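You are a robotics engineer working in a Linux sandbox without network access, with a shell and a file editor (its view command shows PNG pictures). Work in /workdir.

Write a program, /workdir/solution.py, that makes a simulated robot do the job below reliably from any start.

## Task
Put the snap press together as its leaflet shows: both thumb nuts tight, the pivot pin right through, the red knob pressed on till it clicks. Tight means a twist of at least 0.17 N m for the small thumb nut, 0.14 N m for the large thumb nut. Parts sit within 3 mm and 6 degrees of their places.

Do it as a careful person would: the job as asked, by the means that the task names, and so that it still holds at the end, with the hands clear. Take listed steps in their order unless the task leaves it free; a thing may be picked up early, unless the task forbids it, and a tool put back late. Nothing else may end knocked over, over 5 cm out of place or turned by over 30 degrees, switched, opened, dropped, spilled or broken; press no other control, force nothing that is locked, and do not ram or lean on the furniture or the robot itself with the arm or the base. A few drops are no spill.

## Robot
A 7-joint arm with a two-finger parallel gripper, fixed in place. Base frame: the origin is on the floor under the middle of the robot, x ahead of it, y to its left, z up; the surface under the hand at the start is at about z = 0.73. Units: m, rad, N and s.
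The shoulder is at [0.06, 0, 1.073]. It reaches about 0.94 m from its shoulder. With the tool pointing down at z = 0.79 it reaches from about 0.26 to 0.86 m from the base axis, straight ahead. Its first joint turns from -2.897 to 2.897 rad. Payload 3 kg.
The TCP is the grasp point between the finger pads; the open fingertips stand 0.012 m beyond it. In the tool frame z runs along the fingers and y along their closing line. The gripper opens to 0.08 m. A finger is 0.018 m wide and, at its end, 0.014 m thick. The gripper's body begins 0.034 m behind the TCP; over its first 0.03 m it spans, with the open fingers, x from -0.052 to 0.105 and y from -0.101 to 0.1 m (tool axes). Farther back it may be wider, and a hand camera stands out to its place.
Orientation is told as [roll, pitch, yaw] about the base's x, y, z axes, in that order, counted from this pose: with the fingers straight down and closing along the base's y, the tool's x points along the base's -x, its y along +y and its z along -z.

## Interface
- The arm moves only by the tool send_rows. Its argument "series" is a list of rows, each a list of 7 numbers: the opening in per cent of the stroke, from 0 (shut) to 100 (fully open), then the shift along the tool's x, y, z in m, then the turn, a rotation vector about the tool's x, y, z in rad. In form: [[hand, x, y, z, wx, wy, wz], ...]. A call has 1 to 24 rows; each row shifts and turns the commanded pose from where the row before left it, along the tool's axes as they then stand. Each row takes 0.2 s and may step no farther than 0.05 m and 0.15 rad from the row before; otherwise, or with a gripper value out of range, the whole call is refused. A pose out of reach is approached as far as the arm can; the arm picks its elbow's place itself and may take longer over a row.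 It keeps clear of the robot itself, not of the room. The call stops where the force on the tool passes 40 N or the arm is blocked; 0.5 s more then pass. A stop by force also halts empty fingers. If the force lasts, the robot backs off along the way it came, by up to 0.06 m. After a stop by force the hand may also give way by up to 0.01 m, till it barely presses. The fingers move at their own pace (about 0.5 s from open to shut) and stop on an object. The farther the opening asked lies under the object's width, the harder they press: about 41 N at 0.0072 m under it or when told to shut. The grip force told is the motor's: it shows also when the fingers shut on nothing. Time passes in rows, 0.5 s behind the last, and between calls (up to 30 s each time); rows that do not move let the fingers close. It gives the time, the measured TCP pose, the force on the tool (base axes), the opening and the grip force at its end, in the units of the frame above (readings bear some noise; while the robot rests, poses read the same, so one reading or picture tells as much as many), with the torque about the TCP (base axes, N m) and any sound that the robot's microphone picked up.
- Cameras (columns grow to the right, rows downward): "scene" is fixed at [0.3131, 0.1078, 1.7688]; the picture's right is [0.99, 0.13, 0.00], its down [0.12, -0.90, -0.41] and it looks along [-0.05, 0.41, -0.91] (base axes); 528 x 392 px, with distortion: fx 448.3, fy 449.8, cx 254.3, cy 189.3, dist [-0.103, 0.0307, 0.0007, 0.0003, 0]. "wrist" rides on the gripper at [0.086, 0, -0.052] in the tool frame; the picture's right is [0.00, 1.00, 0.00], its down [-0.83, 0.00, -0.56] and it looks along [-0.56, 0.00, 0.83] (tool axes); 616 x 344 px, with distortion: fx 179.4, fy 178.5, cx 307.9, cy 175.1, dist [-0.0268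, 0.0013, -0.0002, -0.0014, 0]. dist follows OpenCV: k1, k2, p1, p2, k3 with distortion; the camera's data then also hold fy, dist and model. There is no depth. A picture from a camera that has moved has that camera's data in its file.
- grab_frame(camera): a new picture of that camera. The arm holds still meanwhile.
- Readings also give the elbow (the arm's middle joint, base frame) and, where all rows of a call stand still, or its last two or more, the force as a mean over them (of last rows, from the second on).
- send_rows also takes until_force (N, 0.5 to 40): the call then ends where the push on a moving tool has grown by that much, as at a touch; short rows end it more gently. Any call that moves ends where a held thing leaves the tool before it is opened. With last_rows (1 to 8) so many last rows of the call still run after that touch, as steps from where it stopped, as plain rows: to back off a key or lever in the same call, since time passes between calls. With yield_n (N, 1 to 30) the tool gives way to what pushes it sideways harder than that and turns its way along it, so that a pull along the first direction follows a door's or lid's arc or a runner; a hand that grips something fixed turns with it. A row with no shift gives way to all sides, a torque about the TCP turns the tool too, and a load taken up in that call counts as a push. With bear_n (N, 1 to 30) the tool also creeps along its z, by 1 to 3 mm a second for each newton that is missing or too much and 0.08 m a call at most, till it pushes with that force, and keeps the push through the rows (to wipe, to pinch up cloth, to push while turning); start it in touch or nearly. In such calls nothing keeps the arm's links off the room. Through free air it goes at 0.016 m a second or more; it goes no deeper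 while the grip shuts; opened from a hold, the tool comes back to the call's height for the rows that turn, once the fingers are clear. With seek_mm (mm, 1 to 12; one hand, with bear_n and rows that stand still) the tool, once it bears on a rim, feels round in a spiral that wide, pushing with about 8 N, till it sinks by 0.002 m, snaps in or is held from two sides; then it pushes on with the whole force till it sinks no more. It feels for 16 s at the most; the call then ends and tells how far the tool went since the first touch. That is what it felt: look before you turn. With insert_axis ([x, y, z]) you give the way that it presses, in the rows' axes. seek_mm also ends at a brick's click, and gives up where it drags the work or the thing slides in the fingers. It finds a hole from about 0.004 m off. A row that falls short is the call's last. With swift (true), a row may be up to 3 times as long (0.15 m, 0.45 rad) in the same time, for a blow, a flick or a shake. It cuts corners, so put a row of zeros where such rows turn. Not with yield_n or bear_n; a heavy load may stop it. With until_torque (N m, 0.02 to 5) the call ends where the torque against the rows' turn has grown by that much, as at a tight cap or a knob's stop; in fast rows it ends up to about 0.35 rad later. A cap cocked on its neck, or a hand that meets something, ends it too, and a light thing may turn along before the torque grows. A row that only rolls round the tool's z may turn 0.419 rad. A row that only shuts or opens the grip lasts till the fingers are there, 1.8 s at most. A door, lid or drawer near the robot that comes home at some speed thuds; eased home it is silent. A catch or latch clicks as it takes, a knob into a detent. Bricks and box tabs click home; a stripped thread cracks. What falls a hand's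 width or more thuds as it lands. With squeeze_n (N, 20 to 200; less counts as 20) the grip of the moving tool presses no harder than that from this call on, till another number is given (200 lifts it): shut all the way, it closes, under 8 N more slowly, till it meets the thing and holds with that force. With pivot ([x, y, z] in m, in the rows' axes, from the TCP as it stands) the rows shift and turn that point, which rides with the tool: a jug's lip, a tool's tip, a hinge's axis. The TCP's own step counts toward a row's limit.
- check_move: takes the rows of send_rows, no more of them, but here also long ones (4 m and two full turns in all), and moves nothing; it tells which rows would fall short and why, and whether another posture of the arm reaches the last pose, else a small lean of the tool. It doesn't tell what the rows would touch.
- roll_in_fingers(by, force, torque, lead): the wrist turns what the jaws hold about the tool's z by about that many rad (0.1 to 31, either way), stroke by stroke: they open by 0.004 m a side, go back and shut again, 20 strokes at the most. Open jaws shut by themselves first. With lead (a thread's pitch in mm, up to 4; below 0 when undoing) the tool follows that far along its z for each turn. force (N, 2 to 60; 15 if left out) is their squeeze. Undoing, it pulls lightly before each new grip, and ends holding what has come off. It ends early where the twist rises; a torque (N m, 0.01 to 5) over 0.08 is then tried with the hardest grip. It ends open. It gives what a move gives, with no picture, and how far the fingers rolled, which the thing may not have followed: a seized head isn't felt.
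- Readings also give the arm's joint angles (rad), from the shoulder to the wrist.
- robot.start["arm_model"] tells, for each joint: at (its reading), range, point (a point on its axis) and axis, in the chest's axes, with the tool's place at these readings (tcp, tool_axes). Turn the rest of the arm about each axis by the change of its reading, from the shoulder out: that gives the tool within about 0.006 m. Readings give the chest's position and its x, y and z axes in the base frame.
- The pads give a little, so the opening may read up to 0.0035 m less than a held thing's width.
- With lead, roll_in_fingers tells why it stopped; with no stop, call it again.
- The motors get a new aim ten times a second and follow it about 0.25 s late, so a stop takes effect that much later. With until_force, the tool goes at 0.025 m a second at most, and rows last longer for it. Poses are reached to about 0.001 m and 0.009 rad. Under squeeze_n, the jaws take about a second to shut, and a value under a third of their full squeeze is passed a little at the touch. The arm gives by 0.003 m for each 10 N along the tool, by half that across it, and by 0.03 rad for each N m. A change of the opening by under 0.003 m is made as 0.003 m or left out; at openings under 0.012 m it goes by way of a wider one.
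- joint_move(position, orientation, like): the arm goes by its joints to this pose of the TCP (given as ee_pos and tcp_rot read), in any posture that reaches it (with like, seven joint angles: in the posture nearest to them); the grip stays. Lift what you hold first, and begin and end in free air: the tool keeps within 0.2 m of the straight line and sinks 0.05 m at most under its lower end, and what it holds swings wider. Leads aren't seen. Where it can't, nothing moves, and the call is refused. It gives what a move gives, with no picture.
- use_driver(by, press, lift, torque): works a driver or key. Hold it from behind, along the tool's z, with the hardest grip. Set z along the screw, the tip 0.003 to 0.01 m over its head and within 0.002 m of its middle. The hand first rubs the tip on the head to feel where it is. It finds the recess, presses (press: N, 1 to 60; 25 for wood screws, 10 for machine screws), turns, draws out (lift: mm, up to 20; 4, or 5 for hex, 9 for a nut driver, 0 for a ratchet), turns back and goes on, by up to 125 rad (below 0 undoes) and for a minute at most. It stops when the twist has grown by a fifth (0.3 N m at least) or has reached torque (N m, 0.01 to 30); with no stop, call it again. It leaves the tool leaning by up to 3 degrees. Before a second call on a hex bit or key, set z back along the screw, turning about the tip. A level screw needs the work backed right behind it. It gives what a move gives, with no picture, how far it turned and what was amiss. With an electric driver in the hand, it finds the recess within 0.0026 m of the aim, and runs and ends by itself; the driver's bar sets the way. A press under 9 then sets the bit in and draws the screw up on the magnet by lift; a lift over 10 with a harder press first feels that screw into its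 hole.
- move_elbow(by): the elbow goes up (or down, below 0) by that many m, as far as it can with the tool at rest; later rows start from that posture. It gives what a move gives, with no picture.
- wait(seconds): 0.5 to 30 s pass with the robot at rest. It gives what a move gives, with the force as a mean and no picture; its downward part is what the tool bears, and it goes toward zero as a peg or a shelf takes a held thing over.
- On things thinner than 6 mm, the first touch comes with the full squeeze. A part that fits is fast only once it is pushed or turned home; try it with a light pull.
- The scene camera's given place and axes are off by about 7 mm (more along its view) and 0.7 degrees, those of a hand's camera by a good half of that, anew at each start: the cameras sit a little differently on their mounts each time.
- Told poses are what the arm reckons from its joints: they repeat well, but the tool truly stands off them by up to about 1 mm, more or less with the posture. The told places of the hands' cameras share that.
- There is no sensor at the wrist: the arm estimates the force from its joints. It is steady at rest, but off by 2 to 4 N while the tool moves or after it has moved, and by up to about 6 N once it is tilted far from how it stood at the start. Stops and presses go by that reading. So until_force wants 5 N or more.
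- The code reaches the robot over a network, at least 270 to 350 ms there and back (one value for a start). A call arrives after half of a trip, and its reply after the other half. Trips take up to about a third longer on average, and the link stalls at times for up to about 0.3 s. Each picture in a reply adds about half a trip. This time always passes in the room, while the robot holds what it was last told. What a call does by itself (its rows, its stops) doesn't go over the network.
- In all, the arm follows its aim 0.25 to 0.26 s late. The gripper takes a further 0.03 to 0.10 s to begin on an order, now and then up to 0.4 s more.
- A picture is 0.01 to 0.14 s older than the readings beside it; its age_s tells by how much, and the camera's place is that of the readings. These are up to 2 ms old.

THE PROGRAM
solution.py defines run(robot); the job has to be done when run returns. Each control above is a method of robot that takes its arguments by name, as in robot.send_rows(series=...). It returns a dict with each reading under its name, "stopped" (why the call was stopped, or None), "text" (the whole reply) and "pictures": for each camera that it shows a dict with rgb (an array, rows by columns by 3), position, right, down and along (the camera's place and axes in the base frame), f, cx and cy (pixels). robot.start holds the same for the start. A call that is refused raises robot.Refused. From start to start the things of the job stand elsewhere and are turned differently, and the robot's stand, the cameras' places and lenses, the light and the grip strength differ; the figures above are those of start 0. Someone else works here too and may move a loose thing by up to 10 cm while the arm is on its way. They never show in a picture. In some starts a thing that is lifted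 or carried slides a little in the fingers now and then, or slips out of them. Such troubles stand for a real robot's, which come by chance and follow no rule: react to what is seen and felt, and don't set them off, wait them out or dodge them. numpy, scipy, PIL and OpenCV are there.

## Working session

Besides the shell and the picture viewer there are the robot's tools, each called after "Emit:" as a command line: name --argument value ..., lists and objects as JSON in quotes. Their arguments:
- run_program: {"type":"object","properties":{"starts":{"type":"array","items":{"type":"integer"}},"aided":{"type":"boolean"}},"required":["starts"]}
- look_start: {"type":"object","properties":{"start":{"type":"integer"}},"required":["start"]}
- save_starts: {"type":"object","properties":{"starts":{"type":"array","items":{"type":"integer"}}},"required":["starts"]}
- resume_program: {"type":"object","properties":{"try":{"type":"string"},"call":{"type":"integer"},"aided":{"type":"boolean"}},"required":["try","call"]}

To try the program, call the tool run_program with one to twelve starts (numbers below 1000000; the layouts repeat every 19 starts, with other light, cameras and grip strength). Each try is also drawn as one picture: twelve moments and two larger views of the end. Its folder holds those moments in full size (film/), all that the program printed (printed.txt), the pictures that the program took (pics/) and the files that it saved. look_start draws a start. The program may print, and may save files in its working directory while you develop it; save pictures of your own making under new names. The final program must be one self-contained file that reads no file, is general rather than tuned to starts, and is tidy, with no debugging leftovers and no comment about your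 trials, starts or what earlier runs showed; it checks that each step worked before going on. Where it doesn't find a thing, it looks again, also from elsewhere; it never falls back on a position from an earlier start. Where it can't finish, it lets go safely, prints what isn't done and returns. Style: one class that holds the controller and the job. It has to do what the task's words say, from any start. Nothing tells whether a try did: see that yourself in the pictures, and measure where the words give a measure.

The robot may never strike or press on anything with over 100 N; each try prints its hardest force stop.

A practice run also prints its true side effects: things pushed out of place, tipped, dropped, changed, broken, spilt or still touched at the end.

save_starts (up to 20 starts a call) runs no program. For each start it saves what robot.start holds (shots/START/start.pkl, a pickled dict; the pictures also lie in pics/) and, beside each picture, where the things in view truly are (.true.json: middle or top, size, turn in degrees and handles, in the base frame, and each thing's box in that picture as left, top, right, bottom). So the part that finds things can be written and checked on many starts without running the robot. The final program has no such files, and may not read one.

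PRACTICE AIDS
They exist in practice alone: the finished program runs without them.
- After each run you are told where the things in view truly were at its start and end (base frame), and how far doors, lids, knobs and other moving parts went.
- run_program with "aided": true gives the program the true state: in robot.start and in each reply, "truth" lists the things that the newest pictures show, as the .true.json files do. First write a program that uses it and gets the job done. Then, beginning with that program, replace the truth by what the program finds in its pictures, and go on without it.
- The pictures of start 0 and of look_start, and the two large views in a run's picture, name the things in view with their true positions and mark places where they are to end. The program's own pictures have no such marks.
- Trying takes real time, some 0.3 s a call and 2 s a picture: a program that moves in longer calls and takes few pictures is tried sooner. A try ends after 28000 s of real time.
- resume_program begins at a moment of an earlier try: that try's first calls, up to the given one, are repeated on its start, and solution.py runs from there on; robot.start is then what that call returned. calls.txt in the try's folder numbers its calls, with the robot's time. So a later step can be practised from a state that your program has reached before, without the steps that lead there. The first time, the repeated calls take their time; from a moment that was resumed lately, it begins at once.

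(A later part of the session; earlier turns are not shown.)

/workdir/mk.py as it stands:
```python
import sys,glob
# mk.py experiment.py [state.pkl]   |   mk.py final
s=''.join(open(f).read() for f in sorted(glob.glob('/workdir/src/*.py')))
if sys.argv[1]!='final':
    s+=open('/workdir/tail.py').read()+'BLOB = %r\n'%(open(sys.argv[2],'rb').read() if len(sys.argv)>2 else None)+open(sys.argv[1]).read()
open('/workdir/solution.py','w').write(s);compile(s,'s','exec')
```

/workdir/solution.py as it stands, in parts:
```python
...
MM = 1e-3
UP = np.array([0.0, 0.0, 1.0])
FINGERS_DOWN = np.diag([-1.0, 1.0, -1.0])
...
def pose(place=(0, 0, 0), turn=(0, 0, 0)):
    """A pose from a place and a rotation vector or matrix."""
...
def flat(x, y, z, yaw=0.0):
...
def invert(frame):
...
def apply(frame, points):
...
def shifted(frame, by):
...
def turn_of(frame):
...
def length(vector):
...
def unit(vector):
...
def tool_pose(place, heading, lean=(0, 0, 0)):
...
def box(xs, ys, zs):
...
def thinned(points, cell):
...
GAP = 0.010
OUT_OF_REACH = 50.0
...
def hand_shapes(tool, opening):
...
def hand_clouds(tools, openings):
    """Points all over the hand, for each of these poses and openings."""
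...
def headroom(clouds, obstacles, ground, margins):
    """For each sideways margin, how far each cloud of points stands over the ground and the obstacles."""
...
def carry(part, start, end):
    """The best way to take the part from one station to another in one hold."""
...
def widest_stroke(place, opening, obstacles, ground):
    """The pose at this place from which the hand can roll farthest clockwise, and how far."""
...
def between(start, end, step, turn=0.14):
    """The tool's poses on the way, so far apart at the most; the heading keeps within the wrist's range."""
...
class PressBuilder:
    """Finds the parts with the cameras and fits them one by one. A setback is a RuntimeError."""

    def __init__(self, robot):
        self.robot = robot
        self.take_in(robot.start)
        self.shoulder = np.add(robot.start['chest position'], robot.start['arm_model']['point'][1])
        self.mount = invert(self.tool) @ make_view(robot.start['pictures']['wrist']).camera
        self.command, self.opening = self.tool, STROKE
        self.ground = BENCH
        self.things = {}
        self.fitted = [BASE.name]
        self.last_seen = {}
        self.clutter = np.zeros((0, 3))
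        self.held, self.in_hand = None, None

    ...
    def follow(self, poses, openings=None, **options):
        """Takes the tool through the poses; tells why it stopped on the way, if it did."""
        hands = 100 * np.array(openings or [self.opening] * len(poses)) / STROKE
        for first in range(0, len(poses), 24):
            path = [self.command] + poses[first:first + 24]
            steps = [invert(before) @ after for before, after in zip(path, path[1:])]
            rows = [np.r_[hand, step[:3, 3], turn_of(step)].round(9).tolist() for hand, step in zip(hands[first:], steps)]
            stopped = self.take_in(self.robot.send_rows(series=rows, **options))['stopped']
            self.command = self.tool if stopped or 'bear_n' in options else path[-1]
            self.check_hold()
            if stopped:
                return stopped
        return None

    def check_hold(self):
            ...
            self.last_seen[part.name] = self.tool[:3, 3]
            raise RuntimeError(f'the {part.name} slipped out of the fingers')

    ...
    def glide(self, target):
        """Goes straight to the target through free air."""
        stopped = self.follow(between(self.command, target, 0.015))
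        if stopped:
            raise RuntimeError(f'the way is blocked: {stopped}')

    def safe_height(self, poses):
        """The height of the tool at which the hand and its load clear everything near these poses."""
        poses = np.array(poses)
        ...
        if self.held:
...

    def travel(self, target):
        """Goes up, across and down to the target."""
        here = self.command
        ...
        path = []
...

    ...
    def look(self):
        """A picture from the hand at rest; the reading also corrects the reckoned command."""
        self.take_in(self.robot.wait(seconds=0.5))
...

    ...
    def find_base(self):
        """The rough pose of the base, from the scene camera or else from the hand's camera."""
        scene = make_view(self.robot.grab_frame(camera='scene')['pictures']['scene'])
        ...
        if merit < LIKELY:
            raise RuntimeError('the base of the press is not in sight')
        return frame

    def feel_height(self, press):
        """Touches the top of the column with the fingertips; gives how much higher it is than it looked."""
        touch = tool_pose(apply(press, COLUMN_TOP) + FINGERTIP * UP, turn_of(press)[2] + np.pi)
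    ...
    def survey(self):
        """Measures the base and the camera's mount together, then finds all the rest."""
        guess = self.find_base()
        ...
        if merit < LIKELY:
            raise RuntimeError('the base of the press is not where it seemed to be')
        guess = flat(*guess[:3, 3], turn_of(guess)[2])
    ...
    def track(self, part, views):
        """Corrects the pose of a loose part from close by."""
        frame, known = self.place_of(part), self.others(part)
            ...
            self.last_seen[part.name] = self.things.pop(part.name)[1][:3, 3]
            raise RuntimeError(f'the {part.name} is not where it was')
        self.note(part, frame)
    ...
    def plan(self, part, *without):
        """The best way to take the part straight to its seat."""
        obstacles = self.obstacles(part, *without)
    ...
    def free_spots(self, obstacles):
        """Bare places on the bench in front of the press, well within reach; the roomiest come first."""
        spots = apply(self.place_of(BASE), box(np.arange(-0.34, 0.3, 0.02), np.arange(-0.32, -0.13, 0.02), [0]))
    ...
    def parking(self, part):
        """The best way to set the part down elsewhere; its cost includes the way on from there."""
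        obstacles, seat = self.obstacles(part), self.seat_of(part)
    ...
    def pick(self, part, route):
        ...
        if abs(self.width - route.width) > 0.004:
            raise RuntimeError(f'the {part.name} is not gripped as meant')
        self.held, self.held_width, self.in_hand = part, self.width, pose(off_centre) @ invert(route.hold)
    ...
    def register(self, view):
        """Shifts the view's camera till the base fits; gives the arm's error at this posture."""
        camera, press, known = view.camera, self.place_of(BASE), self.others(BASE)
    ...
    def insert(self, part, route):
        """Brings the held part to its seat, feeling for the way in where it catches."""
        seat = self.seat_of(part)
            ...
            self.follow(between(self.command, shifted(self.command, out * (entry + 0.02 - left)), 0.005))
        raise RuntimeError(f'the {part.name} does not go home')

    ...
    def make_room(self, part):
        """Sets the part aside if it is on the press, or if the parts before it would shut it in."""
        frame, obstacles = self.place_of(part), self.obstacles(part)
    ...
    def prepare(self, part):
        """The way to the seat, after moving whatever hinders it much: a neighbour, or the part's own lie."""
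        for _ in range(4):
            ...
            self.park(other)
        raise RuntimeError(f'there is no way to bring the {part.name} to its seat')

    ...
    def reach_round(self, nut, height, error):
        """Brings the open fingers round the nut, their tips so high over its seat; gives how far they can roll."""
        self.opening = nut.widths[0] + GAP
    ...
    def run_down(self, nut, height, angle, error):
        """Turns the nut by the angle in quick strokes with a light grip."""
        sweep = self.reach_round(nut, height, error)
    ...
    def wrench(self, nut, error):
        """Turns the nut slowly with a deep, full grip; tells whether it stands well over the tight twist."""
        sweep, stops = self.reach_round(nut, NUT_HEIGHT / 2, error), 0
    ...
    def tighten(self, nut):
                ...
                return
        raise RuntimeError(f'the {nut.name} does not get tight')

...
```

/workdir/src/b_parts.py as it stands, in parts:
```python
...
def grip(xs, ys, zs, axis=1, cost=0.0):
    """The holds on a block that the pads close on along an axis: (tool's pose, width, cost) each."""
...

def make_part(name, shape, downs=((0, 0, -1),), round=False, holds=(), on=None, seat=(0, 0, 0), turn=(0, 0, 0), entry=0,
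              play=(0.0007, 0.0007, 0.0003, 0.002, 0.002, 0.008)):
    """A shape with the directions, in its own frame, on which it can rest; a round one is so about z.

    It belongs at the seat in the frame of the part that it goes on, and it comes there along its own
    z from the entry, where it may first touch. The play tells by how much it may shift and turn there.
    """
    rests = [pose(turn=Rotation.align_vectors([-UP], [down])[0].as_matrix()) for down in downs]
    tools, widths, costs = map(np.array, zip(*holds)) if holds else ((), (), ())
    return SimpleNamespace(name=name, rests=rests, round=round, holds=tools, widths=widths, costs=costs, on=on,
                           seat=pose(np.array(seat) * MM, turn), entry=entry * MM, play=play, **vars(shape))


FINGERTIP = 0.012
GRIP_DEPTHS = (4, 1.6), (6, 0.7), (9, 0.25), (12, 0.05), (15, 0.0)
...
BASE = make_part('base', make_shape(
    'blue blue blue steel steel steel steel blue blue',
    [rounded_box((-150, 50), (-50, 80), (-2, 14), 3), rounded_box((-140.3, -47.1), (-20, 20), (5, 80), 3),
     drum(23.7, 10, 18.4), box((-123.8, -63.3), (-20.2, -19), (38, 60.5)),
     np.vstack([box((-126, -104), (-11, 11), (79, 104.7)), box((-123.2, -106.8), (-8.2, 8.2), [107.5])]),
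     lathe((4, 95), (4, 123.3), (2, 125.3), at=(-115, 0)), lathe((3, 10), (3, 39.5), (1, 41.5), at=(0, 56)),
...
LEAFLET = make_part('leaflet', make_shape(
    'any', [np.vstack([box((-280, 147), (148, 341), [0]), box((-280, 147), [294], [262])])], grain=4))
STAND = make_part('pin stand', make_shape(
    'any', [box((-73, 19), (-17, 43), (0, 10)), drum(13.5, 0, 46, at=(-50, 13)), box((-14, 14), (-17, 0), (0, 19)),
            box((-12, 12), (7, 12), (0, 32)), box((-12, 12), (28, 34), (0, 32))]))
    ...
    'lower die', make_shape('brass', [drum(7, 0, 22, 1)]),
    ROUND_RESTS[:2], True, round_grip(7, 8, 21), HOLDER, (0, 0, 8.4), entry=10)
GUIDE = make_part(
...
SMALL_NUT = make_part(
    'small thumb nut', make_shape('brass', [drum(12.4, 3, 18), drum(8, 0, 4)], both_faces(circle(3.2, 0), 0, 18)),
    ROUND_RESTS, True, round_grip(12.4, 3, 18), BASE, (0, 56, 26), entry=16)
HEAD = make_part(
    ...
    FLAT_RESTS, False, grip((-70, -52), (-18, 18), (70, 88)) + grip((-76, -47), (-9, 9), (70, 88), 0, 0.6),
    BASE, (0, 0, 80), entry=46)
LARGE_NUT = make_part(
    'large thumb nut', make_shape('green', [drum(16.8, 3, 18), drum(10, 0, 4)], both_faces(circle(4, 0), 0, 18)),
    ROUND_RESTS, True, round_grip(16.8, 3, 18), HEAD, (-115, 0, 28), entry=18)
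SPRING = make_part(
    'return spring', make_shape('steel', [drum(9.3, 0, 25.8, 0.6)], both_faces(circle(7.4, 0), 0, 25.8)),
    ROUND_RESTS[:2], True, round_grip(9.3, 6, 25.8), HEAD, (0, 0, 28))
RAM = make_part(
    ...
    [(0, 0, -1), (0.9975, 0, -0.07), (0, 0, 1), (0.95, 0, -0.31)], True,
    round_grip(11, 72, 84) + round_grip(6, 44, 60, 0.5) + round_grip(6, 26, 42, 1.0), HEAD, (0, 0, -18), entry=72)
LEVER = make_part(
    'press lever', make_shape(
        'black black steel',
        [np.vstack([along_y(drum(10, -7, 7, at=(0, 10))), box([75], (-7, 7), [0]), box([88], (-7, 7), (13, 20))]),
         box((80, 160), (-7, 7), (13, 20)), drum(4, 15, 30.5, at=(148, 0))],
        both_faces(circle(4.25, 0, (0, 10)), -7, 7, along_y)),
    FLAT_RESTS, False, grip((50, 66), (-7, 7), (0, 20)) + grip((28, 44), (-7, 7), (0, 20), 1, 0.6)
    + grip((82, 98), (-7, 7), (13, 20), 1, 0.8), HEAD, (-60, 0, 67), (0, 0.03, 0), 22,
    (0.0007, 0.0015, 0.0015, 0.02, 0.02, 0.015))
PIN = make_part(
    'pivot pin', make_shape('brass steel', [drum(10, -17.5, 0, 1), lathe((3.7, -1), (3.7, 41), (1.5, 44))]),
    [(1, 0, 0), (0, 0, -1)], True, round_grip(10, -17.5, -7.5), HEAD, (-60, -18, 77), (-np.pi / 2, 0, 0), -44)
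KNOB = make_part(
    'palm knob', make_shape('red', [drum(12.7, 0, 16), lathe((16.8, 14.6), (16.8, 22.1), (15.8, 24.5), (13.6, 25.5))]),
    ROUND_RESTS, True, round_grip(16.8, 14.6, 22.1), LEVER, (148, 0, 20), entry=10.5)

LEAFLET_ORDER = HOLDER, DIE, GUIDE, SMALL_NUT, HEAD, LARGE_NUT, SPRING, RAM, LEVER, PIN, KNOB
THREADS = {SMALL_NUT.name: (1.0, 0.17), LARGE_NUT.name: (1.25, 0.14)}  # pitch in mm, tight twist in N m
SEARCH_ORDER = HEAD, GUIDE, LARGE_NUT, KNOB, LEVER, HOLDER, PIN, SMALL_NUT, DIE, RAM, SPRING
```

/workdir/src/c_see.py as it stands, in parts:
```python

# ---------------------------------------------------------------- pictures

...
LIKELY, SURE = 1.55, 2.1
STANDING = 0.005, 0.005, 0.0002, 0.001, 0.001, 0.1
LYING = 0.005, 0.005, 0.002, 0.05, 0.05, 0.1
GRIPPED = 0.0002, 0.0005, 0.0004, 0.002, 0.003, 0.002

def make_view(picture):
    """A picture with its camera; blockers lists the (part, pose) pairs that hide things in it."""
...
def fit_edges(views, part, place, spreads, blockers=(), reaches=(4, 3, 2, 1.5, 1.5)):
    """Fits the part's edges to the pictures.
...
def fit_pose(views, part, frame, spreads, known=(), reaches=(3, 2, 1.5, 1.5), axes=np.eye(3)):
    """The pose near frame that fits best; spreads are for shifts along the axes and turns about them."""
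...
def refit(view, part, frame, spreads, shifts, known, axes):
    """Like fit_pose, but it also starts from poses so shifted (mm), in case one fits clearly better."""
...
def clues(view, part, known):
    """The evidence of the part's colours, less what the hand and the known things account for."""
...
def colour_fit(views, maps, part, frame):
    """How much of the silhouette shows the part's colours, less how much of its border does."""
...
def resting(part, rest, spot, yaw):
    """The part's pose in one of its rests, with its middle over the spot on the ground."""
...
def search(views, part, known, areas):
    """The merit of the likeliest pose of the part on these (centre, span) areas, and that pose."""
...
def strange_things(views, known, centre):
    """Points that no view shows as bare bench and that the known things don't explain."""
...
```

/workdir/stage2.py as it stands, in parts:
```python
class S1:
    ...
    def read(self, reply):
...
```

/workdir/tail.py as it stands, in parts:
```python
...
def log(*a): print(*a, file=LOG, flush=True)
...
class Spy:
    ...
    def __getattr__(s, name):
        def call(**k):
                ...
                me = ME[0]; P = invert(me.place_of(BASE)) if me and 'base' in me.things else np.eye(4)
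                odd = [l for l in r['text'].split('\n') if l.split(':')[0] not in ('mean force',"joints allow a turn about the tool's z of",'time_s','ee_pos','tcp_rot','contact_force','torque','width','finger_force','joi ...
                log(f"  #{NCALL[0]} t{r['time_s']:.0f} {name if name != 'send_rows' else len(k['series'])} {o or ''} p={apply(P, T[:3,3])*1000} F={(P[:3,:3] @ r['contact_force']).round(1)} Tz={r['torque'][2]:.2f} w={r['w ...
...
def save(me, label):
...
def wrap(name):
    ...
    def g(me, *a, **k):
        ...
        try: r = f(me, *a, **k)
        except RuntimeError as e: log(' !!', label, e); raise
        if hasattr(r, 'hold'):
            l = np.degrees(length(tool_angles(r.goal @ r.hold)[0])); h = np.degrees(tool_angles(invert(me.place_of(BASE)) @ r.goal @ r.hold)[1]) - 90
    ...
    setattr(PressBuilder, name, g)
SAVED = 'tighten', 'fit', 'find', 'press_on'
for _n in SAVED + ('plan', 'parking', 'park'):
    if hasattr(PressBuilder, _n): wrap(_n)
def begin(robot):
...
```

```bash
cd /workdir && rm -rf src_old && cp -r src src_old && python3 - <<'EOF'
import re
def sub(path, a, b, n=1):
    s=open(path).read(); assert s.count(a)>=1, (path,a); open(path,'w').write(s.replace(a,b) if n==0 else s.replace(a,b,n))
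P='src/b_parts.py'
sub(P,'''def make_part(name, shape, downs=((0, 0, -1),), round=False, holds=(), on=None, seat=(0, 0, 0), turn=(0, 0, 0), entry=0,
              play=(0.0007, 0.0007, 0.0003, 0.002, 0.002, 0.008)):
    """A shape with the directions, in its own frame, on which it can rest; a round one is so about z.

    It belongs at the seat in the frame of the part that it goes on, and it comes there along its own
    z from the entry, where it may first touch. The play tells by how much it may shift and turn there.
    """
    rests = [pose(turn=Rotation.align_vectors([-UP], [down])[0].as_matrix()) for down in downs]
    tools, widths, costs = map(np.array, zip(*holds)) if holds else ((), (), ())
    return SimpleNamespace(name=name, rests=rests, round=round, holds=tools, widths=widths, costs=costs, on=on,
                           seat=pose(np.array(seat) * MM, turn), entry=entry * MM, play=play, **vars(shape))
''','''def make_part(name, shape, downs=((0, 0, -1),), round=False, holds=(), on=None, seat=(0, 0, 0), turn=(0, 0, 0),
              entry=0, out=(0, 0, 1), slack=2, hover=0, pitch=0, play=(0.0007, 0.0007, 0.0003, 0.002, 0.002, 0.008)):
    """A shape with the directions, in its own frame, on which it can rest; a round one is so about z.

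    It belongs at the seat in the frame of the part that it goes on. It may first touch at the entry,
    so far out along its own direction "out", and a light push brings it within the slack of its seat,
    while it hovers so much over that. A nut has a pitch. The play tells how it may shift and turn there.
    """
    rests = [pose(turn=Rotation.align_vectors([-UP], [down])[0].as_matrix()) for down in downs]
    tools, widths, costs = map(np.array, zip(*holds)) if holds else ((), (), ())
    return SimpleNamespace(
        name=name, rests=rests, round=round, holds=tools, widths=widths, costs=costs, on=on, play=play, out=np.array(out),
        seat=pose(np.array(seat) * MM, turn), entry=entry * MM, slack=slack * MM, hover=hover * MM, pitch=pitch * MM, **vars(shape))
''')
sub(P,"BASE, (0, 56, 26), entry=16)","BASE, (0, 56, 26), entry=16, slack=9.5, pitch=1.0)")
sub(P,"HEAD, (-115, 0, 28), entry=18)","HEAD, (-115, 0, 28), entry=18, slack=10.5, pitch=1.5)")
sub(P,"HEAD, (0, 0, 28))","HEAD, (0, 0, 28), entry=4, slack=12)")
sub(P,"HEAD, (0, 0, -18), entry=72)","HEAD, (0, 0, -18), entry=72, slack=4)")
sub(P,"BASE, (0, 0, 80), entry=46)","BASE, (0, 0, 80), entry=46, slack=4)")
sub(P,"HOLDER, (0, 0, 8.4), entry=10)","HOLDER, (0, 0, 8.4), entry=10, slack=3)")
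sub(P,'''(0, 0.03, 0), 22,
    (0.0007, 0.0015, 0.0015, 0.02, 0.02, 0.015))''','''(0, 0.03, 0),
    entry=23, out=(1, 0, 0), slack=4, hover=4, play=(0.0007, 0.0015, 0.0015, 0.02, 0.02, 0.015))''')
sub(P,"(-np.pi / 2, 0, 0), -44)","(-np.pi / 2, 0, 0),\n    entry=44, out=(0, 0, -1), slack=5)")
sub(P,"LEVER, (148, 0, 20), entry=10.5)","LEVER, (148, 0, 20), entry=10.5, slack=6)")
sub(P,"THREADS = {SMALL_NUT.name: (1.0, 0.17), LARGE_NUT.name: (1.25, 0.14)}  # pitch in mm, tight twist in N m\n","")
C='src/c_see.py'
sub(C,"GRIPPED =","STILL = 0.005, 0.005, 0.0002, 0.01, 0.01, 0.1\nGRIPPED =")
EOF
cat > src/e_job.py <<'EOF'


# ---------------------------------------------------------------- the job

BENCH = 0.73
STROKE = 0.08
PARKING = 2.5
SETBACKS = 20
NUT_HEIGHT = 0.018
TIGHT = 0.38
OVERTRAVEL = 0.006
COLUMN_TOP = -0.072, 0, 0.08
PLATE_TOP = -0.05, 0.015, 0.014
WORK_AREA = -0.05, -0.05, 0
BEHIND_PIN = 0, 0, -0.0265
SURVEY = ((0.22, -0.2, 0.22, 0, 0.2), (-0.04, -0.2, 0.22, 0, 0.2), (-0.3, -0.2, 0.22, 0, 0.2),
          (-0.06, 0, 0.17, -1.3, 0), (-0.04, 0, 0.17, 0, 0), (-0.06, 0, 0.17, 1.57, 0),
          (-0.3, -0.08, 0.24, 2.9, -0.4), (-0.04, -0.08, 0.24, 2.9, -0.4), (0.22, -0.08, 0.24, 2.8, -0.4))


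class PressBuilder:
    """Finds the parts with the cameras and fits them one by one. A setback is a RuntimeError."""

    def __init__(self, robot):
        self.robot = robot
        self.clicked = False
        self.take_in(robot.start)
        self.shoulder = np.add(robot.start['chest position'], robot.start['arm_model']['point'][1])
        self.mount = invert(self.tool) @ make_view(robot.start['pictures']['wrist']).camera
        self.command, self.opening = self.tool, STROKE
        self.ground = BENCH
        self.things, self.hints = {}, {}
        self.fitted, self.fastened = [BASE.name], []
        self.clutter = np.zeros((0, 3))
        self.held = self.held_width = self.in_hand = self.origin = None

    # ------------------------------------------------------------ what is where

    def place_of(self, part):
        return self.things[part.name][1]

    def note(self, part, frame):
        self.things[part.name] = part, frame

    def lose(self, part, near, why):
        """Forgets where the part is, but for a hint, and gives the setback."""
        self.things.pop(part.name, None)
        self.hints[part.name] = near
        if part.name in self.fitted:
            self.fitted.remove(part.name)
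        return RuntimeError(f'the {part.name} {why}')

    def others(self, *parts):
        return [(other, frame) for other, frame in self.things.values() if all(other is not part for part in parts)]

    def seat_of(self, part):
        return (self.place_of(part.on) if part.on.name in self.fitted else self.seat_of(part.on)) @ part.seat

    def loose(self):
        return [part for part in LEAFLET_ORDER if part.name in self.things and part.name not in self.fitted]

    def obstacles(self, *without):
        return np.vstack([self.clutter] + [apply(frame, part.skin) for part, frame in self.others(*without)])

    # ------------------------------------------------------------ moving

    def take_in(self, reply):
        self.tool = pose(reply['ee_pos'], Rotation.from_euler('xyz', reply['tcp_rot']).as_matrix() @ FINGERS_DOWN)
        self.width, self.force = reply['width'], np.array(reply['contact_force'])
        self.clicked |= any(line.startswith('heard') and 'snap' in line for line in reply.get('text', '').splitlines())
        return reply

    def follow(self, poses, openings=None, **options):
        """Takes the tool through the poses; tells why it stopped on the way, if it did."""
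        hands = 100 * np.array(openings or [self.opening] * len(poses)) / STROKE
        for first in range(0, len(poses), 24):
            path = [self.command] + poses[first:first + 24]
            steps = [invert(before) @ after for before, after in zip(path, path[1:])]
            rows = [np.r_[hand, step[:3, 3], turn_of(step)].round(9).tolist() for hand, step in zip(hands[first:], steps)]
            stopped = self.take_in(self.robot.send_rows(series=rows, **options))['stopped']
            self.command = self.tool if stopped or 'bear_n' in options else path[-1]
            self.check_hold()
            if stopped:
                return stopped
        return None

    def check_hold(self):
        if self.held and self.width < self.held_width - 0.003:
            part, self.held = self.held, None
            raise self.lose(part, apply(self.tool @ self.in_hand, part.middle), 'slipped out of the fingers')

    def set_fingers(self, opening):
        self.opening = min(opening, STROKE)
        self.follow([self.command] * 3)

    def glide(self, target):
        """Goes straight to the target through free air."""
        stopped = self.follow(between(self.command, target, 0.015))
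        if stopped:
            raise RuntimeError(f'the way is blocked: {stopped}')

    def safe_height(self, poses):
        """The height of the tool at which the hand and its load clear everything near these poses."""
        poses = np.array(poses)
        clouds = hand_clouds(poses, max(self.width, self.opening))
        if self.held:
            load = apply(self.in_hand, thinned(self.held.skin, 0.006))
            clouds = np.hstack([clouds, [apply(tool, load) for tool in poses]])
        return (poses[:, 2, 3] - headroom(clouds, self.obstacles(), self.ground, (0.006, 0.015))[1]).max() + 0.02

    def travel(self, target):
        """Goes up, across and down to the target."""
        here = self.command
        height = max(self.safe_height([here] + between(here, target, 0.015, 0.1)), here[2, 3], target[2, 3])
        corners = [here] + [shifted(end, UP * (height - end[2, 3])) for end in (here, target)] + [target]
        path = []
        for start, end, step in zip(corners, corners[1:], (0.025, 0.045, 0.03)):
            path += between(start, end, step) + [end]
        stopped = self.follow(path)
        if stopped:
            raise RuntimeError(f'the way is blocked: {stopped}')

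    def advance(self, target, step, force, beyond=0.0):
        """Goes straight to the target, and so far beyond, till something is touched; gives the way left to it."""
        way = unit(target[:3, 3] - self.command[:3, 3])
        self.follow(between(self.command, shifted(target, beyond * way), step), until_force=force)
        return (target[:3, 3] - self.tool[:3, 3]) @ way

    def nudge(self, by, step=0.015):
        self.follow(between(self.command, shifted(self.command, by), step))

    # ------------------------------------------------------------ looking

    def look(self):
        """A picture from the hand at rest; the reading also corrects the reckoned command."""
        self.take_in(self.robot.wait(seconds=0.5))
        self.check_hold()
        miss = invert(self.command) @ self.tool
        self.command = self.command @ pose(miss[:3, 3] / 2, turn_of(miss) / 2)
        view = make_view(self.robot.grab_frame(camera='wrist')['pictures']['wrist'])
        view.tool, view.camera, view.blockers = self.tool, self.tool @ self.mount, hand_shapes(self.tool, self.width)
        return view

    def look_from(self, tool):
        self.opening = STROKE
        self.travel(shifted(tool, UP * max(0, self.safe_height([tool]) - tool[2, 3])))
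        return self.look()

    def look_over(self, press):
        heading = turn_of(press)[2] + np.pi / 2
        return [self.look_from(tool_pose(apply(press, (x, y, z)), heading + turn, -lean * press[:3, 0]))
                for x, y, z, turn, lean in SURVEY]

    def look_round(self, spot):
        """Close pictures of a spot from three sides."""
        offset = (spot - self.shoulder) * [1, 1, 0]
        above = np.append(self.shoulder[:2], self.ground + 0.14) + unit(offset) * np.clip(length(offset), 0.36, 0.72)
        return [self.look_from(tool_pose(above, np.arctan2(above[1], above[0]) + turn)) for turn in (-1.1, 0.9, 2.9)]

    def find_base(self):
        """The rough pose of the base, from the scene camera or else from the hand's camera."""
        scene = make_view(self.robot.grab_frame(camera='scene')['pictures']['scene'])
        merit, frame = search([scene], BASE, [], [(np.array([0.4, 0, BENCH]), 0.85)])
        for bearing in (0, 0.5, 1, -0.5, -1):
            if merit < LIKELY:
                ahead = flat(0, 0, BENCH, bearing)
                view = self.look_from(tool_pose(apply(ahead, (0.48, 0, 0.3)), bearing, -0.2 * ahead[:3, 1]))
                merit, frame = search([view], BASE, [], [(apply(ahead, (0.65, 0, 0)), 0.3)])
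        if merit < LIKELY:
            raise RuntimeError('the base of the press is not in sight')
        return frame

    def feel_height(self, press):
        """Touches the top of the column with the fingertips; gives how much higher it is than it looked."""
        touch = tool_pose(apply(press, COLUMN_TOP) + FINGERTIP * UP, turn_of(press)[2] + np.pi)
        self.opening = 0.012
        self.travel(shifted(touch, 0.006 * UP))
        higher = self.advance(touch, 0.0007, 6, 0.008)
        self.nudge(0.05 * UP)
        return higher if higher > -0.006 else 0.0

    def survey(self):
        """Measures the base and the camera's mount together, then finds all the rest."""
        guess = self.find_base()
        views = self.look_over(guess)
        merit, guess = search(views, BASE, [], [(np.append(apply(guess, BASE.middle)[:2], BENCH), 0.08)])
        if merit < LIKELY:
            raise RuntimeError('the base of the press is not where it seemed to be')
        guess = flat(*guess[:3, 3], turn_of(guess)[2])
        guess = shifted(guess, UP * self.feel_height(guess))

        def place(values):
            return guess @ pose(values[:3], values[3:6]), [view.tool @ self.mount @ pose(values[6:9], values[9:]) for view in views]

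        values, _ = fit_edges(views, BASE, place, [0.005, 0.005, 1e-5, 0.003, 0.003, 0.03] + [0.004] * 3 + [0.01] * 3,
                              reaches=(6, 5, 4, 3, 2, 1.5, 1.5))
        press = place(values)[0]
        self.mount, self.ground = self.mount @ pose(values[6:9], values[9:]), press[2, 3] - 0.0005
        self.note(BASE, press)
        self.note(LEAFLET, fit_pose(views, LEAFLET, press, (0.02, 0.02, 1e-5, 1e-5, 1e-5, 0.05), self.others(), (12, 8, 5, 3, 2))[0])
        for part in SEARCH_ORDER:
            self.spot(part, views, apply(press, WORK_AREA), 0.46)
        self.clutter = strange_things(views, self.others(), np.append(apply(press, WORK_AREA)[:2], self.ground))
        self.explain_clutter()

    def explain_clutter(self):
        known = np.vstack([apply(frame, part.skin[::5]) for part, frame in self.others()])
        self.clutter = self.clutter[cKDTree(known[:, :2]).query(self.clutter[:, :2])[0] > 0.02]

    def spot(self, part, views, centre, span):
        """Searches the views for the part round the centre and on the press; a doubtful find is only a hint."""
        centre = np.append(centre[:2], self.ground)
        areas = [(centre, span), (apply(self.place_of(BASE), PLATE_TOP), 0.1)]
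        if part is PIN:
            areas.append((centre + 0.02 * UP, span))
        elif part.on.name in self.fitted and len(self.fitted) > 1:
            areas.append((self.seat_of(part)[:3, 3], 0.06))
        merit, frame = search(views, part, self.others(part), areas)
        if merit >= LIKELY:
            self.note(part, frame)
            if part is PIN and frame[2, 3] > self.ground + 0.025 and STAND.name not in self.things:
                self.note(STAND, flat(*frame[:2, 3], self.ground, np.arctan2(-frame[0, 2], frame[1, 2])))
        elif merit > 0:
            self.hints[part.name] = apply(frame, part.middle)

    def find(self, part):
        """Looks for a missing part: from close by where there is a hint of it, and all over the bench."""
        for close in (True, False, True):
            hint = self.hints.pop(part.name, None)
            if not close:
                self.spot(part, self.look_over(self.place_of(BASE)), apply(self.place_of(BASE), WORK_AREA), 0.6)
            elif hint is not None:
                self.spot(part, self.look_round(hint), hint, 0.2)
            if part.name in self.things:
                self.explain_clutter()
                return
        raise RuntimeError(f'the {part.name} is not in sight')

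    def track(self, part, views):
        """Corrects the pose of a loose part from close by."""
        frame, known = self.place_of(part), self.others(part)
        frame, support = fit_pose(views, part, frame, STANDING if frame[2, 2] > 0.998 else STILL, known, (4, 3, 2, 1.5, 1.5))
        if support + colour_fit(views[-1:], [clues(views[-1], part, known)], part, frame) < 0.6:
            raise self.lose(part, apply(frame, part.middle), 'is not where it was')
        self.note(part, frame)
        return frame

    def register(self, view):
        """Shifts the view's camera till the base fits; gives the arm's error at this posture."""
        camera, press, known = view.camera, self.place_of(BASE), self.others(BASE)
        if self.held:
            known.append((self.held, self.tool @ self.in_hand))
        return -fit_edges([view], BASE, lambda by: (press, [shifted(camera, by)]), (0.001, 0.001, 0.0004), known, (3, 2, 1.5))[0]

    def measure_hold(self, view):
        """Measures how the held part sits in the fingers, where it may have slid down."""
        slides = np.outer((-2.5, 0, 2.5, 5, 7.5, 10), -self.tool[2, :3])
        frame, _ = refit(view, self.held, self.tool @ self.in_hand, GRIPPED, slides, self.others(), self.tool[:3, :3])
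        self.in_hand = invert(self.tool) @ frame

    def aim(self, part, spin):
        """Measures the held part and its seat in one picture; gives the pose of the tool with the part there."""
        view = self.look()
        self.measure_hold(view)
        error, frame = self.register(view), self.place_of(part.on)
        if part.on is not BASE:
            known = self.others(part.on) + [(part, self.tool @ self.in_hand)]
            frame, _ = fit_pose([view], part.on, frame, part.on.play, known, (4, 3, 2, 1.5, 1.5), frame[:3, :3])
        return shifted(frame @ part.seat @ spin @ invert(self.in_hand), error + part.hover * UP)

    def inspect(self, part):
        """Checks that the part is on its seat; gives how far out it stands, and the arm's error."""
        view, seat, known = self.look(), self.seat_of(part), self.others(part)
        error = self.register(view)
        if part.round:
            seat = seat @ flat(0, 0, 0, turn_of(invert(seat) @ self.place_of(part))[2])
        frame, support = refit(view, part, seat, part.play, np.outer((0, 2.5, 5, 7.5, 10), part.out), known, seat[:3, :3])
        if support + colour_fit([view], [clues(view, part, known)], part, frame) < 0.8:
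            raise self.lose(part, seat[:3, 3], 'is not on its seat')
        self.note(part, frame)
        return (invert(seat) @ frame)[:3, 3] @ part.out, error

    # ------------------------------------------------------------ handling

    def station(self, part, frame, obstacles):
        return station(part, frame, obstacles, self.ground, self.shoulder)

    def plan(self, part, *without):
        """The best way to take the part straight to its seat."""
        obstacles = self.obstacles(part, *without)
        return carry(part, *(self.station(part, frame, obstacles) for frame in (self.place_of(part), self.seat_of(part))))

    def free_spots(self, obstacles):
        """Bare places on the bench in front of the press, well within reach; the roomiest come first."""
        spots = apply(self.place_of(BASE), box(np.arange(-0.34, 0.3, 0.02), np.arange(-0.32, -0.13, 0.02), [0]))
        spots[:, 2] = self.ground
        room = cKDTree(thinned(obstacles * [1, 1, 0], 0.005)).query(spots * [1, 1, 0])[0]
        return spots[np.argsort(0.3 * abs(length((spots - self.shoulder)[:, :2]) - 0.56) - np.minimum(room, 0.13))]

    def parking(self, part):
        """The best way to set the part down elsewhere; its cost includes the way on from there."""
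        obstacles, seat = self.obstacles(part), self.seat_of(part)
        start, end = (self.station(part, frame, obstacles) for frame in (self.place_of(part), seat))
        spot, routes = self.free_spots(obstacles)[0], []
        for rest in part.rests[:3]:
            for yaw in np.arange(0, 2 * np.pi, 7 if part.round and abs(rest[2, 2]) > 0.99 else np.pi / 6):
                stop = self.station(part, resting(part, rest, spot, yaw), obstacles)
                routes.append(carry(part, start, stop))
                routes[-1].cost += min(carry(part, stop, end).cost, 14 - 4 * rest[2] @ seat[2])
        return min(routes, key=lambda route: route.cost)

    def pick(self, part, route):
        self.opening = route.width + GAP
        self.travel(shifted(self.place_of(part) @ route.hold, 0.04 * UP))
        views = [self.look()]
        grasp = self.track(part, views) @ route.hold
        self.glide(shifted(grasp, 0.025 * UP))
        if self.advance(grasp, 0.004, 7) > 0.002:
            raise self.lose(part, grasp[:3, 3], 'has something in the way of the fingers')
        views.append(self.look())
        grasp = self.track(part, views) @ route.hold
        if length(grasp[:3, 3] - self.tool[:3, 3]) > 0.001:
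            self.glide(grasp)
        off_centre = (invert(self.tool) @ grasp)[:3, 3] * [1, 0, 1]
        self.set_fingers(0)
        if abs(self.width - route.width) > 0.004:
            raise self.lose(part, grasp[:3, 3], 'is not gripped as meant')
        self.held, self.held_width, self.in_hand = part, self.width, pose(off_centre) @ invert(route.hold)
        self.origin = self.things.pop(part.name)[1]
        self.nudge(0.03 * UP)

    def let_go(self):
        part, self.held = self.held, None
        self.note(part, self.tool @ self.in_hand)
        self.set_fingers(self.held_width + GAP)
        self.nudge(0.035 * UP)

    def set_down(self, goal):
        """Sets the held part down, by touch."""
        self.travel(shifted(goal @ invert(self.in_hand), 0.02 * UP))
        self.measure_hold(self.look())
        self.glide(shifted(goal @ invert(self.in_hand), 0.005 * UP))
        self.advance(goal @ invert(self.in_hand), 0.001, 6, OVERTRAVEL)
        self.let_go()

    def park(self, part):
        route = self.parking(part)
        if route.cost >= OUT_OF_REACH:
            raise self.lose(part, self.place_of(part)[:3, 3], 'lies where the hand cannot get at it')
        self.pick(part, route)
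        self.set_down(route.goal)

    def make_room(self, part):
        """Sets the part aside if it is on the press, or if the parts before it would shut it in."""
        frame, obstacles = self.place_of(part), self.obstacles(part)
        before = [apply(self.seat_of(other), other.skin) for other in LEAFLET_ORDER[:LEAFLET_ORDER.index(part)]]
        now, later = ((part.costs + self.station(part, frame, np.vstack([obstacles, *more])).costs).min() for more in ([], before))
        x, y, _ = apply(invert(self.place_of(BASE)) @ frame, part.middle) - PLATE_TOP
        if later > now + PARKING or (abs(x) < 0.1 and abs(y) < 0.065):
            self.park(part)

    def prepare(self, part):
        """The way to the seat, after moving whatever hinders it much: a neighbour, or the part's own lie."""
        for _ in range(4):
            route = self.plan(part)
            if route.cost < PARKING + 1:
                return route
            ends = np.array([self.place_of(part)[:3, 3], self.seat_of(part)[:3, 3]])
            options = [(self.parking(part).cost, part)]
            options += [(self.plan(part, other).cost + 0.5, other) for other in self.loose()
                        if other is not part and length(ends - self.place_of(other)[:3, 3]).min() < 0.13 + other.radius]
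            cost, other = min(options, key=lambda option: option[0])
            if route.cost < min(cost + PARKING, OUT_OF_REACH):
                return route
            self.park(other)
        raise RuntimeError(f'there is no way to bring the {part.name} to its seat')

    # ------------------------------------------------------------ the steps

    def insert(self, part, route):
        """Brings the held part to its seat, feeling for the way in where it catches."""
        seat = self.seat_of(part)
        spin, out = invert(seat) @ route.goal, seat[:3, :3] @ part.out
        self.travel(shifted(route.goal @ invert(self.in_hand), out * (part.entry + 0.025) + part.hover * UP))
        for _ in range(3):
            self.glide(shifted(self.aim(part, spin), out * (part.entry + 0.006)))
            home = self.aim(part, spin)
            self.glide(shifted(home, out * (part.entry + 0.003)))
            left = self.advance(home, 0.002, 8, OVERTRAVEL)
            if left > part.slack:
                left = (self.tool - self.aim(part, spin))[:3, 3] @ out
            if left > part.slack:
                self.follow([self.command] * 3, bear_n=12, seek_mm=3, insert_axis=(-out @ self.tool[:3, :3]).tolist())
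                left = (self.tool - self.aim(part, spin))[:3, 3] @ out
                left += self.advance(shifted(self.command, -out * MM), 0.002, 10, max(left, 0) + OVERTRAVEL) - MM
            if MM - OVERTRAVEL < left < part.slack:
                return
            self.nudge(out * (part.entry + 0.02 - left), 0.005)
        raise RuntimeError(f'the {part.name} does not go home')

    def press_on(self):
        """Presses the held knob harder and harder till it clicks."""
        start = self.force[2]
        for _ in range(12):
            if self.clicked or self.force[2] - start > 26:
                break
            self.nudge(-0.002 * UP, 0.001)
        self.follow(between(self.command, self.tool, 0.002))
        if not self.clicked:
            self.nudge((KNOB.entry + 0.01) * UP, 0.005)
            raise RuntimeError(f'the {KNOB.name} does not click')

    def fit(self, part):
        route = self.prepare(part)
        self.pick(part, route)
        self.clicked = False
        self.insert(part, route)
        if part is LEVER:
            self.follow([shifted(self.tool, 0.0005 * self.seat_of(part)[:3, 0])])
            self.advance(shifted(self.command, -part.hover * UP), 0.001, 5, 0.001)
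        if part is KNOB:
            self.press_on()
        self.let_go()
        self.inspect(part)
        self.fitted.append(part.name)

    def push_through(self):
        """Pushes the pin on with the shut fingers till its head is felt to meet the fork."""
        seat = self.seat_of(PIN)
        home = tool_pose(apply(seat, BEHIND_PIN) + 0.004 * UP, turn_of(self.place_of(BASE))[2] + np.pi / 2)
        self.opening = 0
        self.travel(shifted(home, -0.016 * seat[:3, 2]))
        left = self.advance(home, 0.001, 10, 0.004)
        self.nudge(-0.008 * seat[:3, 2])
        self.nudge(0.035 * UP)
        if abs(left) > 0.002:
            raise RuntimeError(f'the {PIN.name} is not right through')

    def rolled(self, by, rate):
        count = int(abs(by) / rate) + 1
        return [self.command @ flat(0, 0, 0, by * (i + 1) / count) for i in range(count)]

    def reach_round(self, nut, height, error):
        """Brings the open fingers round the nut, their tips so high over its seat; gives how far they can roll."""
        self.opening = nut.widths[0] + GAP
        place = apply(self.seat_of(nut), (height + FINGERTIP) * UP)
        start, sweep = widest_stroke(place, self.opening, self.obstacles(nut), self.ground)
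        self.travel(shifted(start, error + 0.012 * UP))
        self.advance(shifted(start, error), 0.003, 7)
        return sweep

    def run_down(self, nut, height, angle, error):
        """Turns the nut by the angle in quick strokes with a light grip."""
        sweep = self.reach_round(nut, height, error)
        forth = [self.command] + self.rolled(sweep, 0.4)
        poses = forth + forth[-1:] * 2 + forth[::-1] + forth[:1] * 2
        openings = [nut.widths[0] - 0.004] * (len(forth) + 2) + [self.opening] * (len(forth) + 2)
        count = int(angle / sweep) + 1
        self.follow(poses * count, openings * count)

    def wrench(self, nut, error):
        """Turns the nut slowly with a deep, full grip; tells whether it stands well over the tight twist."""
        sweep, stops = self.reach_round(nut, NUT_HEIGHT / 2, error), 0
        start, opening = self.command, self.opening
        for _ in range(5):
            self.set_fingers(0)
            stopped = self.follow(self.rolled(min(sweep, 0.6), 0.04), until_torque=TIGHT)
            stops += 'torque' in (stopped or '')
            self.set_fingers(opening)
            if stops == 2:
                return True
            self.glide(start)
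        return False

    def tighten(self, nut):
        for _ in range(12):
            proud, error = self.inspect(nut)
            feed = np.clip(proud + 0.0005, 0.0005, 0.002)
            self.run_down(nut, NUT_HEIGHT + max(proud - feed, 0) - 0.0038, 2 * np.pi * feed / nut.pitch, error)
            tight = proud < feed and self.wrench(nut, error)
            self.nudge(0.035 * UP)
            if tight:
                self.inspect(nut)
                return
        raise RuntimeError(f'the {nut.name} does not get tight')

    # ------------------------------------------------------------ the whole job

    def undone(self):
        """The steps that are still to do, in the leaflet's order: (words, part, method) each."""
        steps = []
        for part in LEAFLET_ORDER:
            if part.name not in self.fitted:
                steps.append((f'fit the {part.name}', part))
            if (part.pitch or part is PIN) and part.name not in self.fastened:
                steps.append((f'fasten the {part.name}', part))
        return steps

    def work(self):
        if BASE.name not in self.things:
            self.survey()
        for part in SEARCH_ORDER:
            if part.name not in self.things:
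                self.find(part)
        for part in self.loose()[1:]:
            self.make_room(part)
        for part in LEAFLET_ORDER:
            if part.name not in self.fitted:
                self.fit(part)
            if (part.pitch or part is PIN) and part.name not in self.fastened:
                self.tighten(part) if part.pitch else self.push_through()
                self.fastened.append(part.name)

    def recover(self):
        """Frees the hand after a setback, and checks that the part fitted last has not been knocked off."""
        if self.held:
            self.set_down(self.origin)
        else:
            self.set_fingers(max(self.width, 0.02) + GAP if self.opening < self.width else self.opening)
            self.nudge(0.05 * UP)
        for part in (SPRING, LEVER):
            if self.fitted[-1] == part.name:
                seat = self.seat_of(part)
                self.opening = STROKE
                self.travel(tool_pose(apply(seat, part.middle) + 0.05 * UP, turn_of(self.place_of(BASE))[2] + np.pi / 2))
                self.inspect(part)

    def withdraw(self):
        """Lets go of anything held, low down, and takes the hand clear of the press."""
        if self.held:
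            self.advance(shifted(self.command, -0.3 * UP), 0.004, 6)
            self.let_go()
        self.nudge(UP * max(self.ground + 0.3 - self.command[2, 3], 0.001))

    def build(self):
        for attempt in range(SETBACKS):
            try:
                if attempt:
                    self.recover()
                self.work()
                break
            except (RuntimeError, self.robot.Refused) as setback:
                print(f'Setback: {setback}')
        self.withdraw()
        undone = [words for words, _ in self.undone()]
        print(f'Not done: {", ".join(undone)}.' if undone else 'The press is put together.')


def run(robot):
    PressBuilder(robot).build()
EOF
cat > x1.py <<'EOF'
def run(robot):
    me = begin(robot)
    try: me.build()
    finally: save(me, 'end')
EOF
python3 - <<'EOF'
s=open('/workdir/tail.py').read()
s=s.replace("SAVED = 'tighten', 'fit', 'find', 'press_on'","SAVED = 'tighten', 'fit', 'find', 'press_on', 'push_through', 'recover'")
s=s.replace("""        if hasattr(r, 'hold'):""","""        if name in ('advance', 'inspect'): log(f'    {name} -> {1000*(r if name == "advance" else r[0]):.1f}')
        if hasattr(r, 'hold'):""").replace("('plan', 'parking', 'park')","('plan', 'parking', 'park', 'advance', 'inspect', 'work')")
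s=s.replace("log(' !!', label, e); raise","log(' !!', label, e); raise")
open('/workdir/tail.py','w').write(s)
EOF
python3 mk.py x1.py && python3 -c "
import os; os.chdir('/tmp'); exec(open('/workdir/solution.py').read()); print('ok')"
```

```text
ok
```

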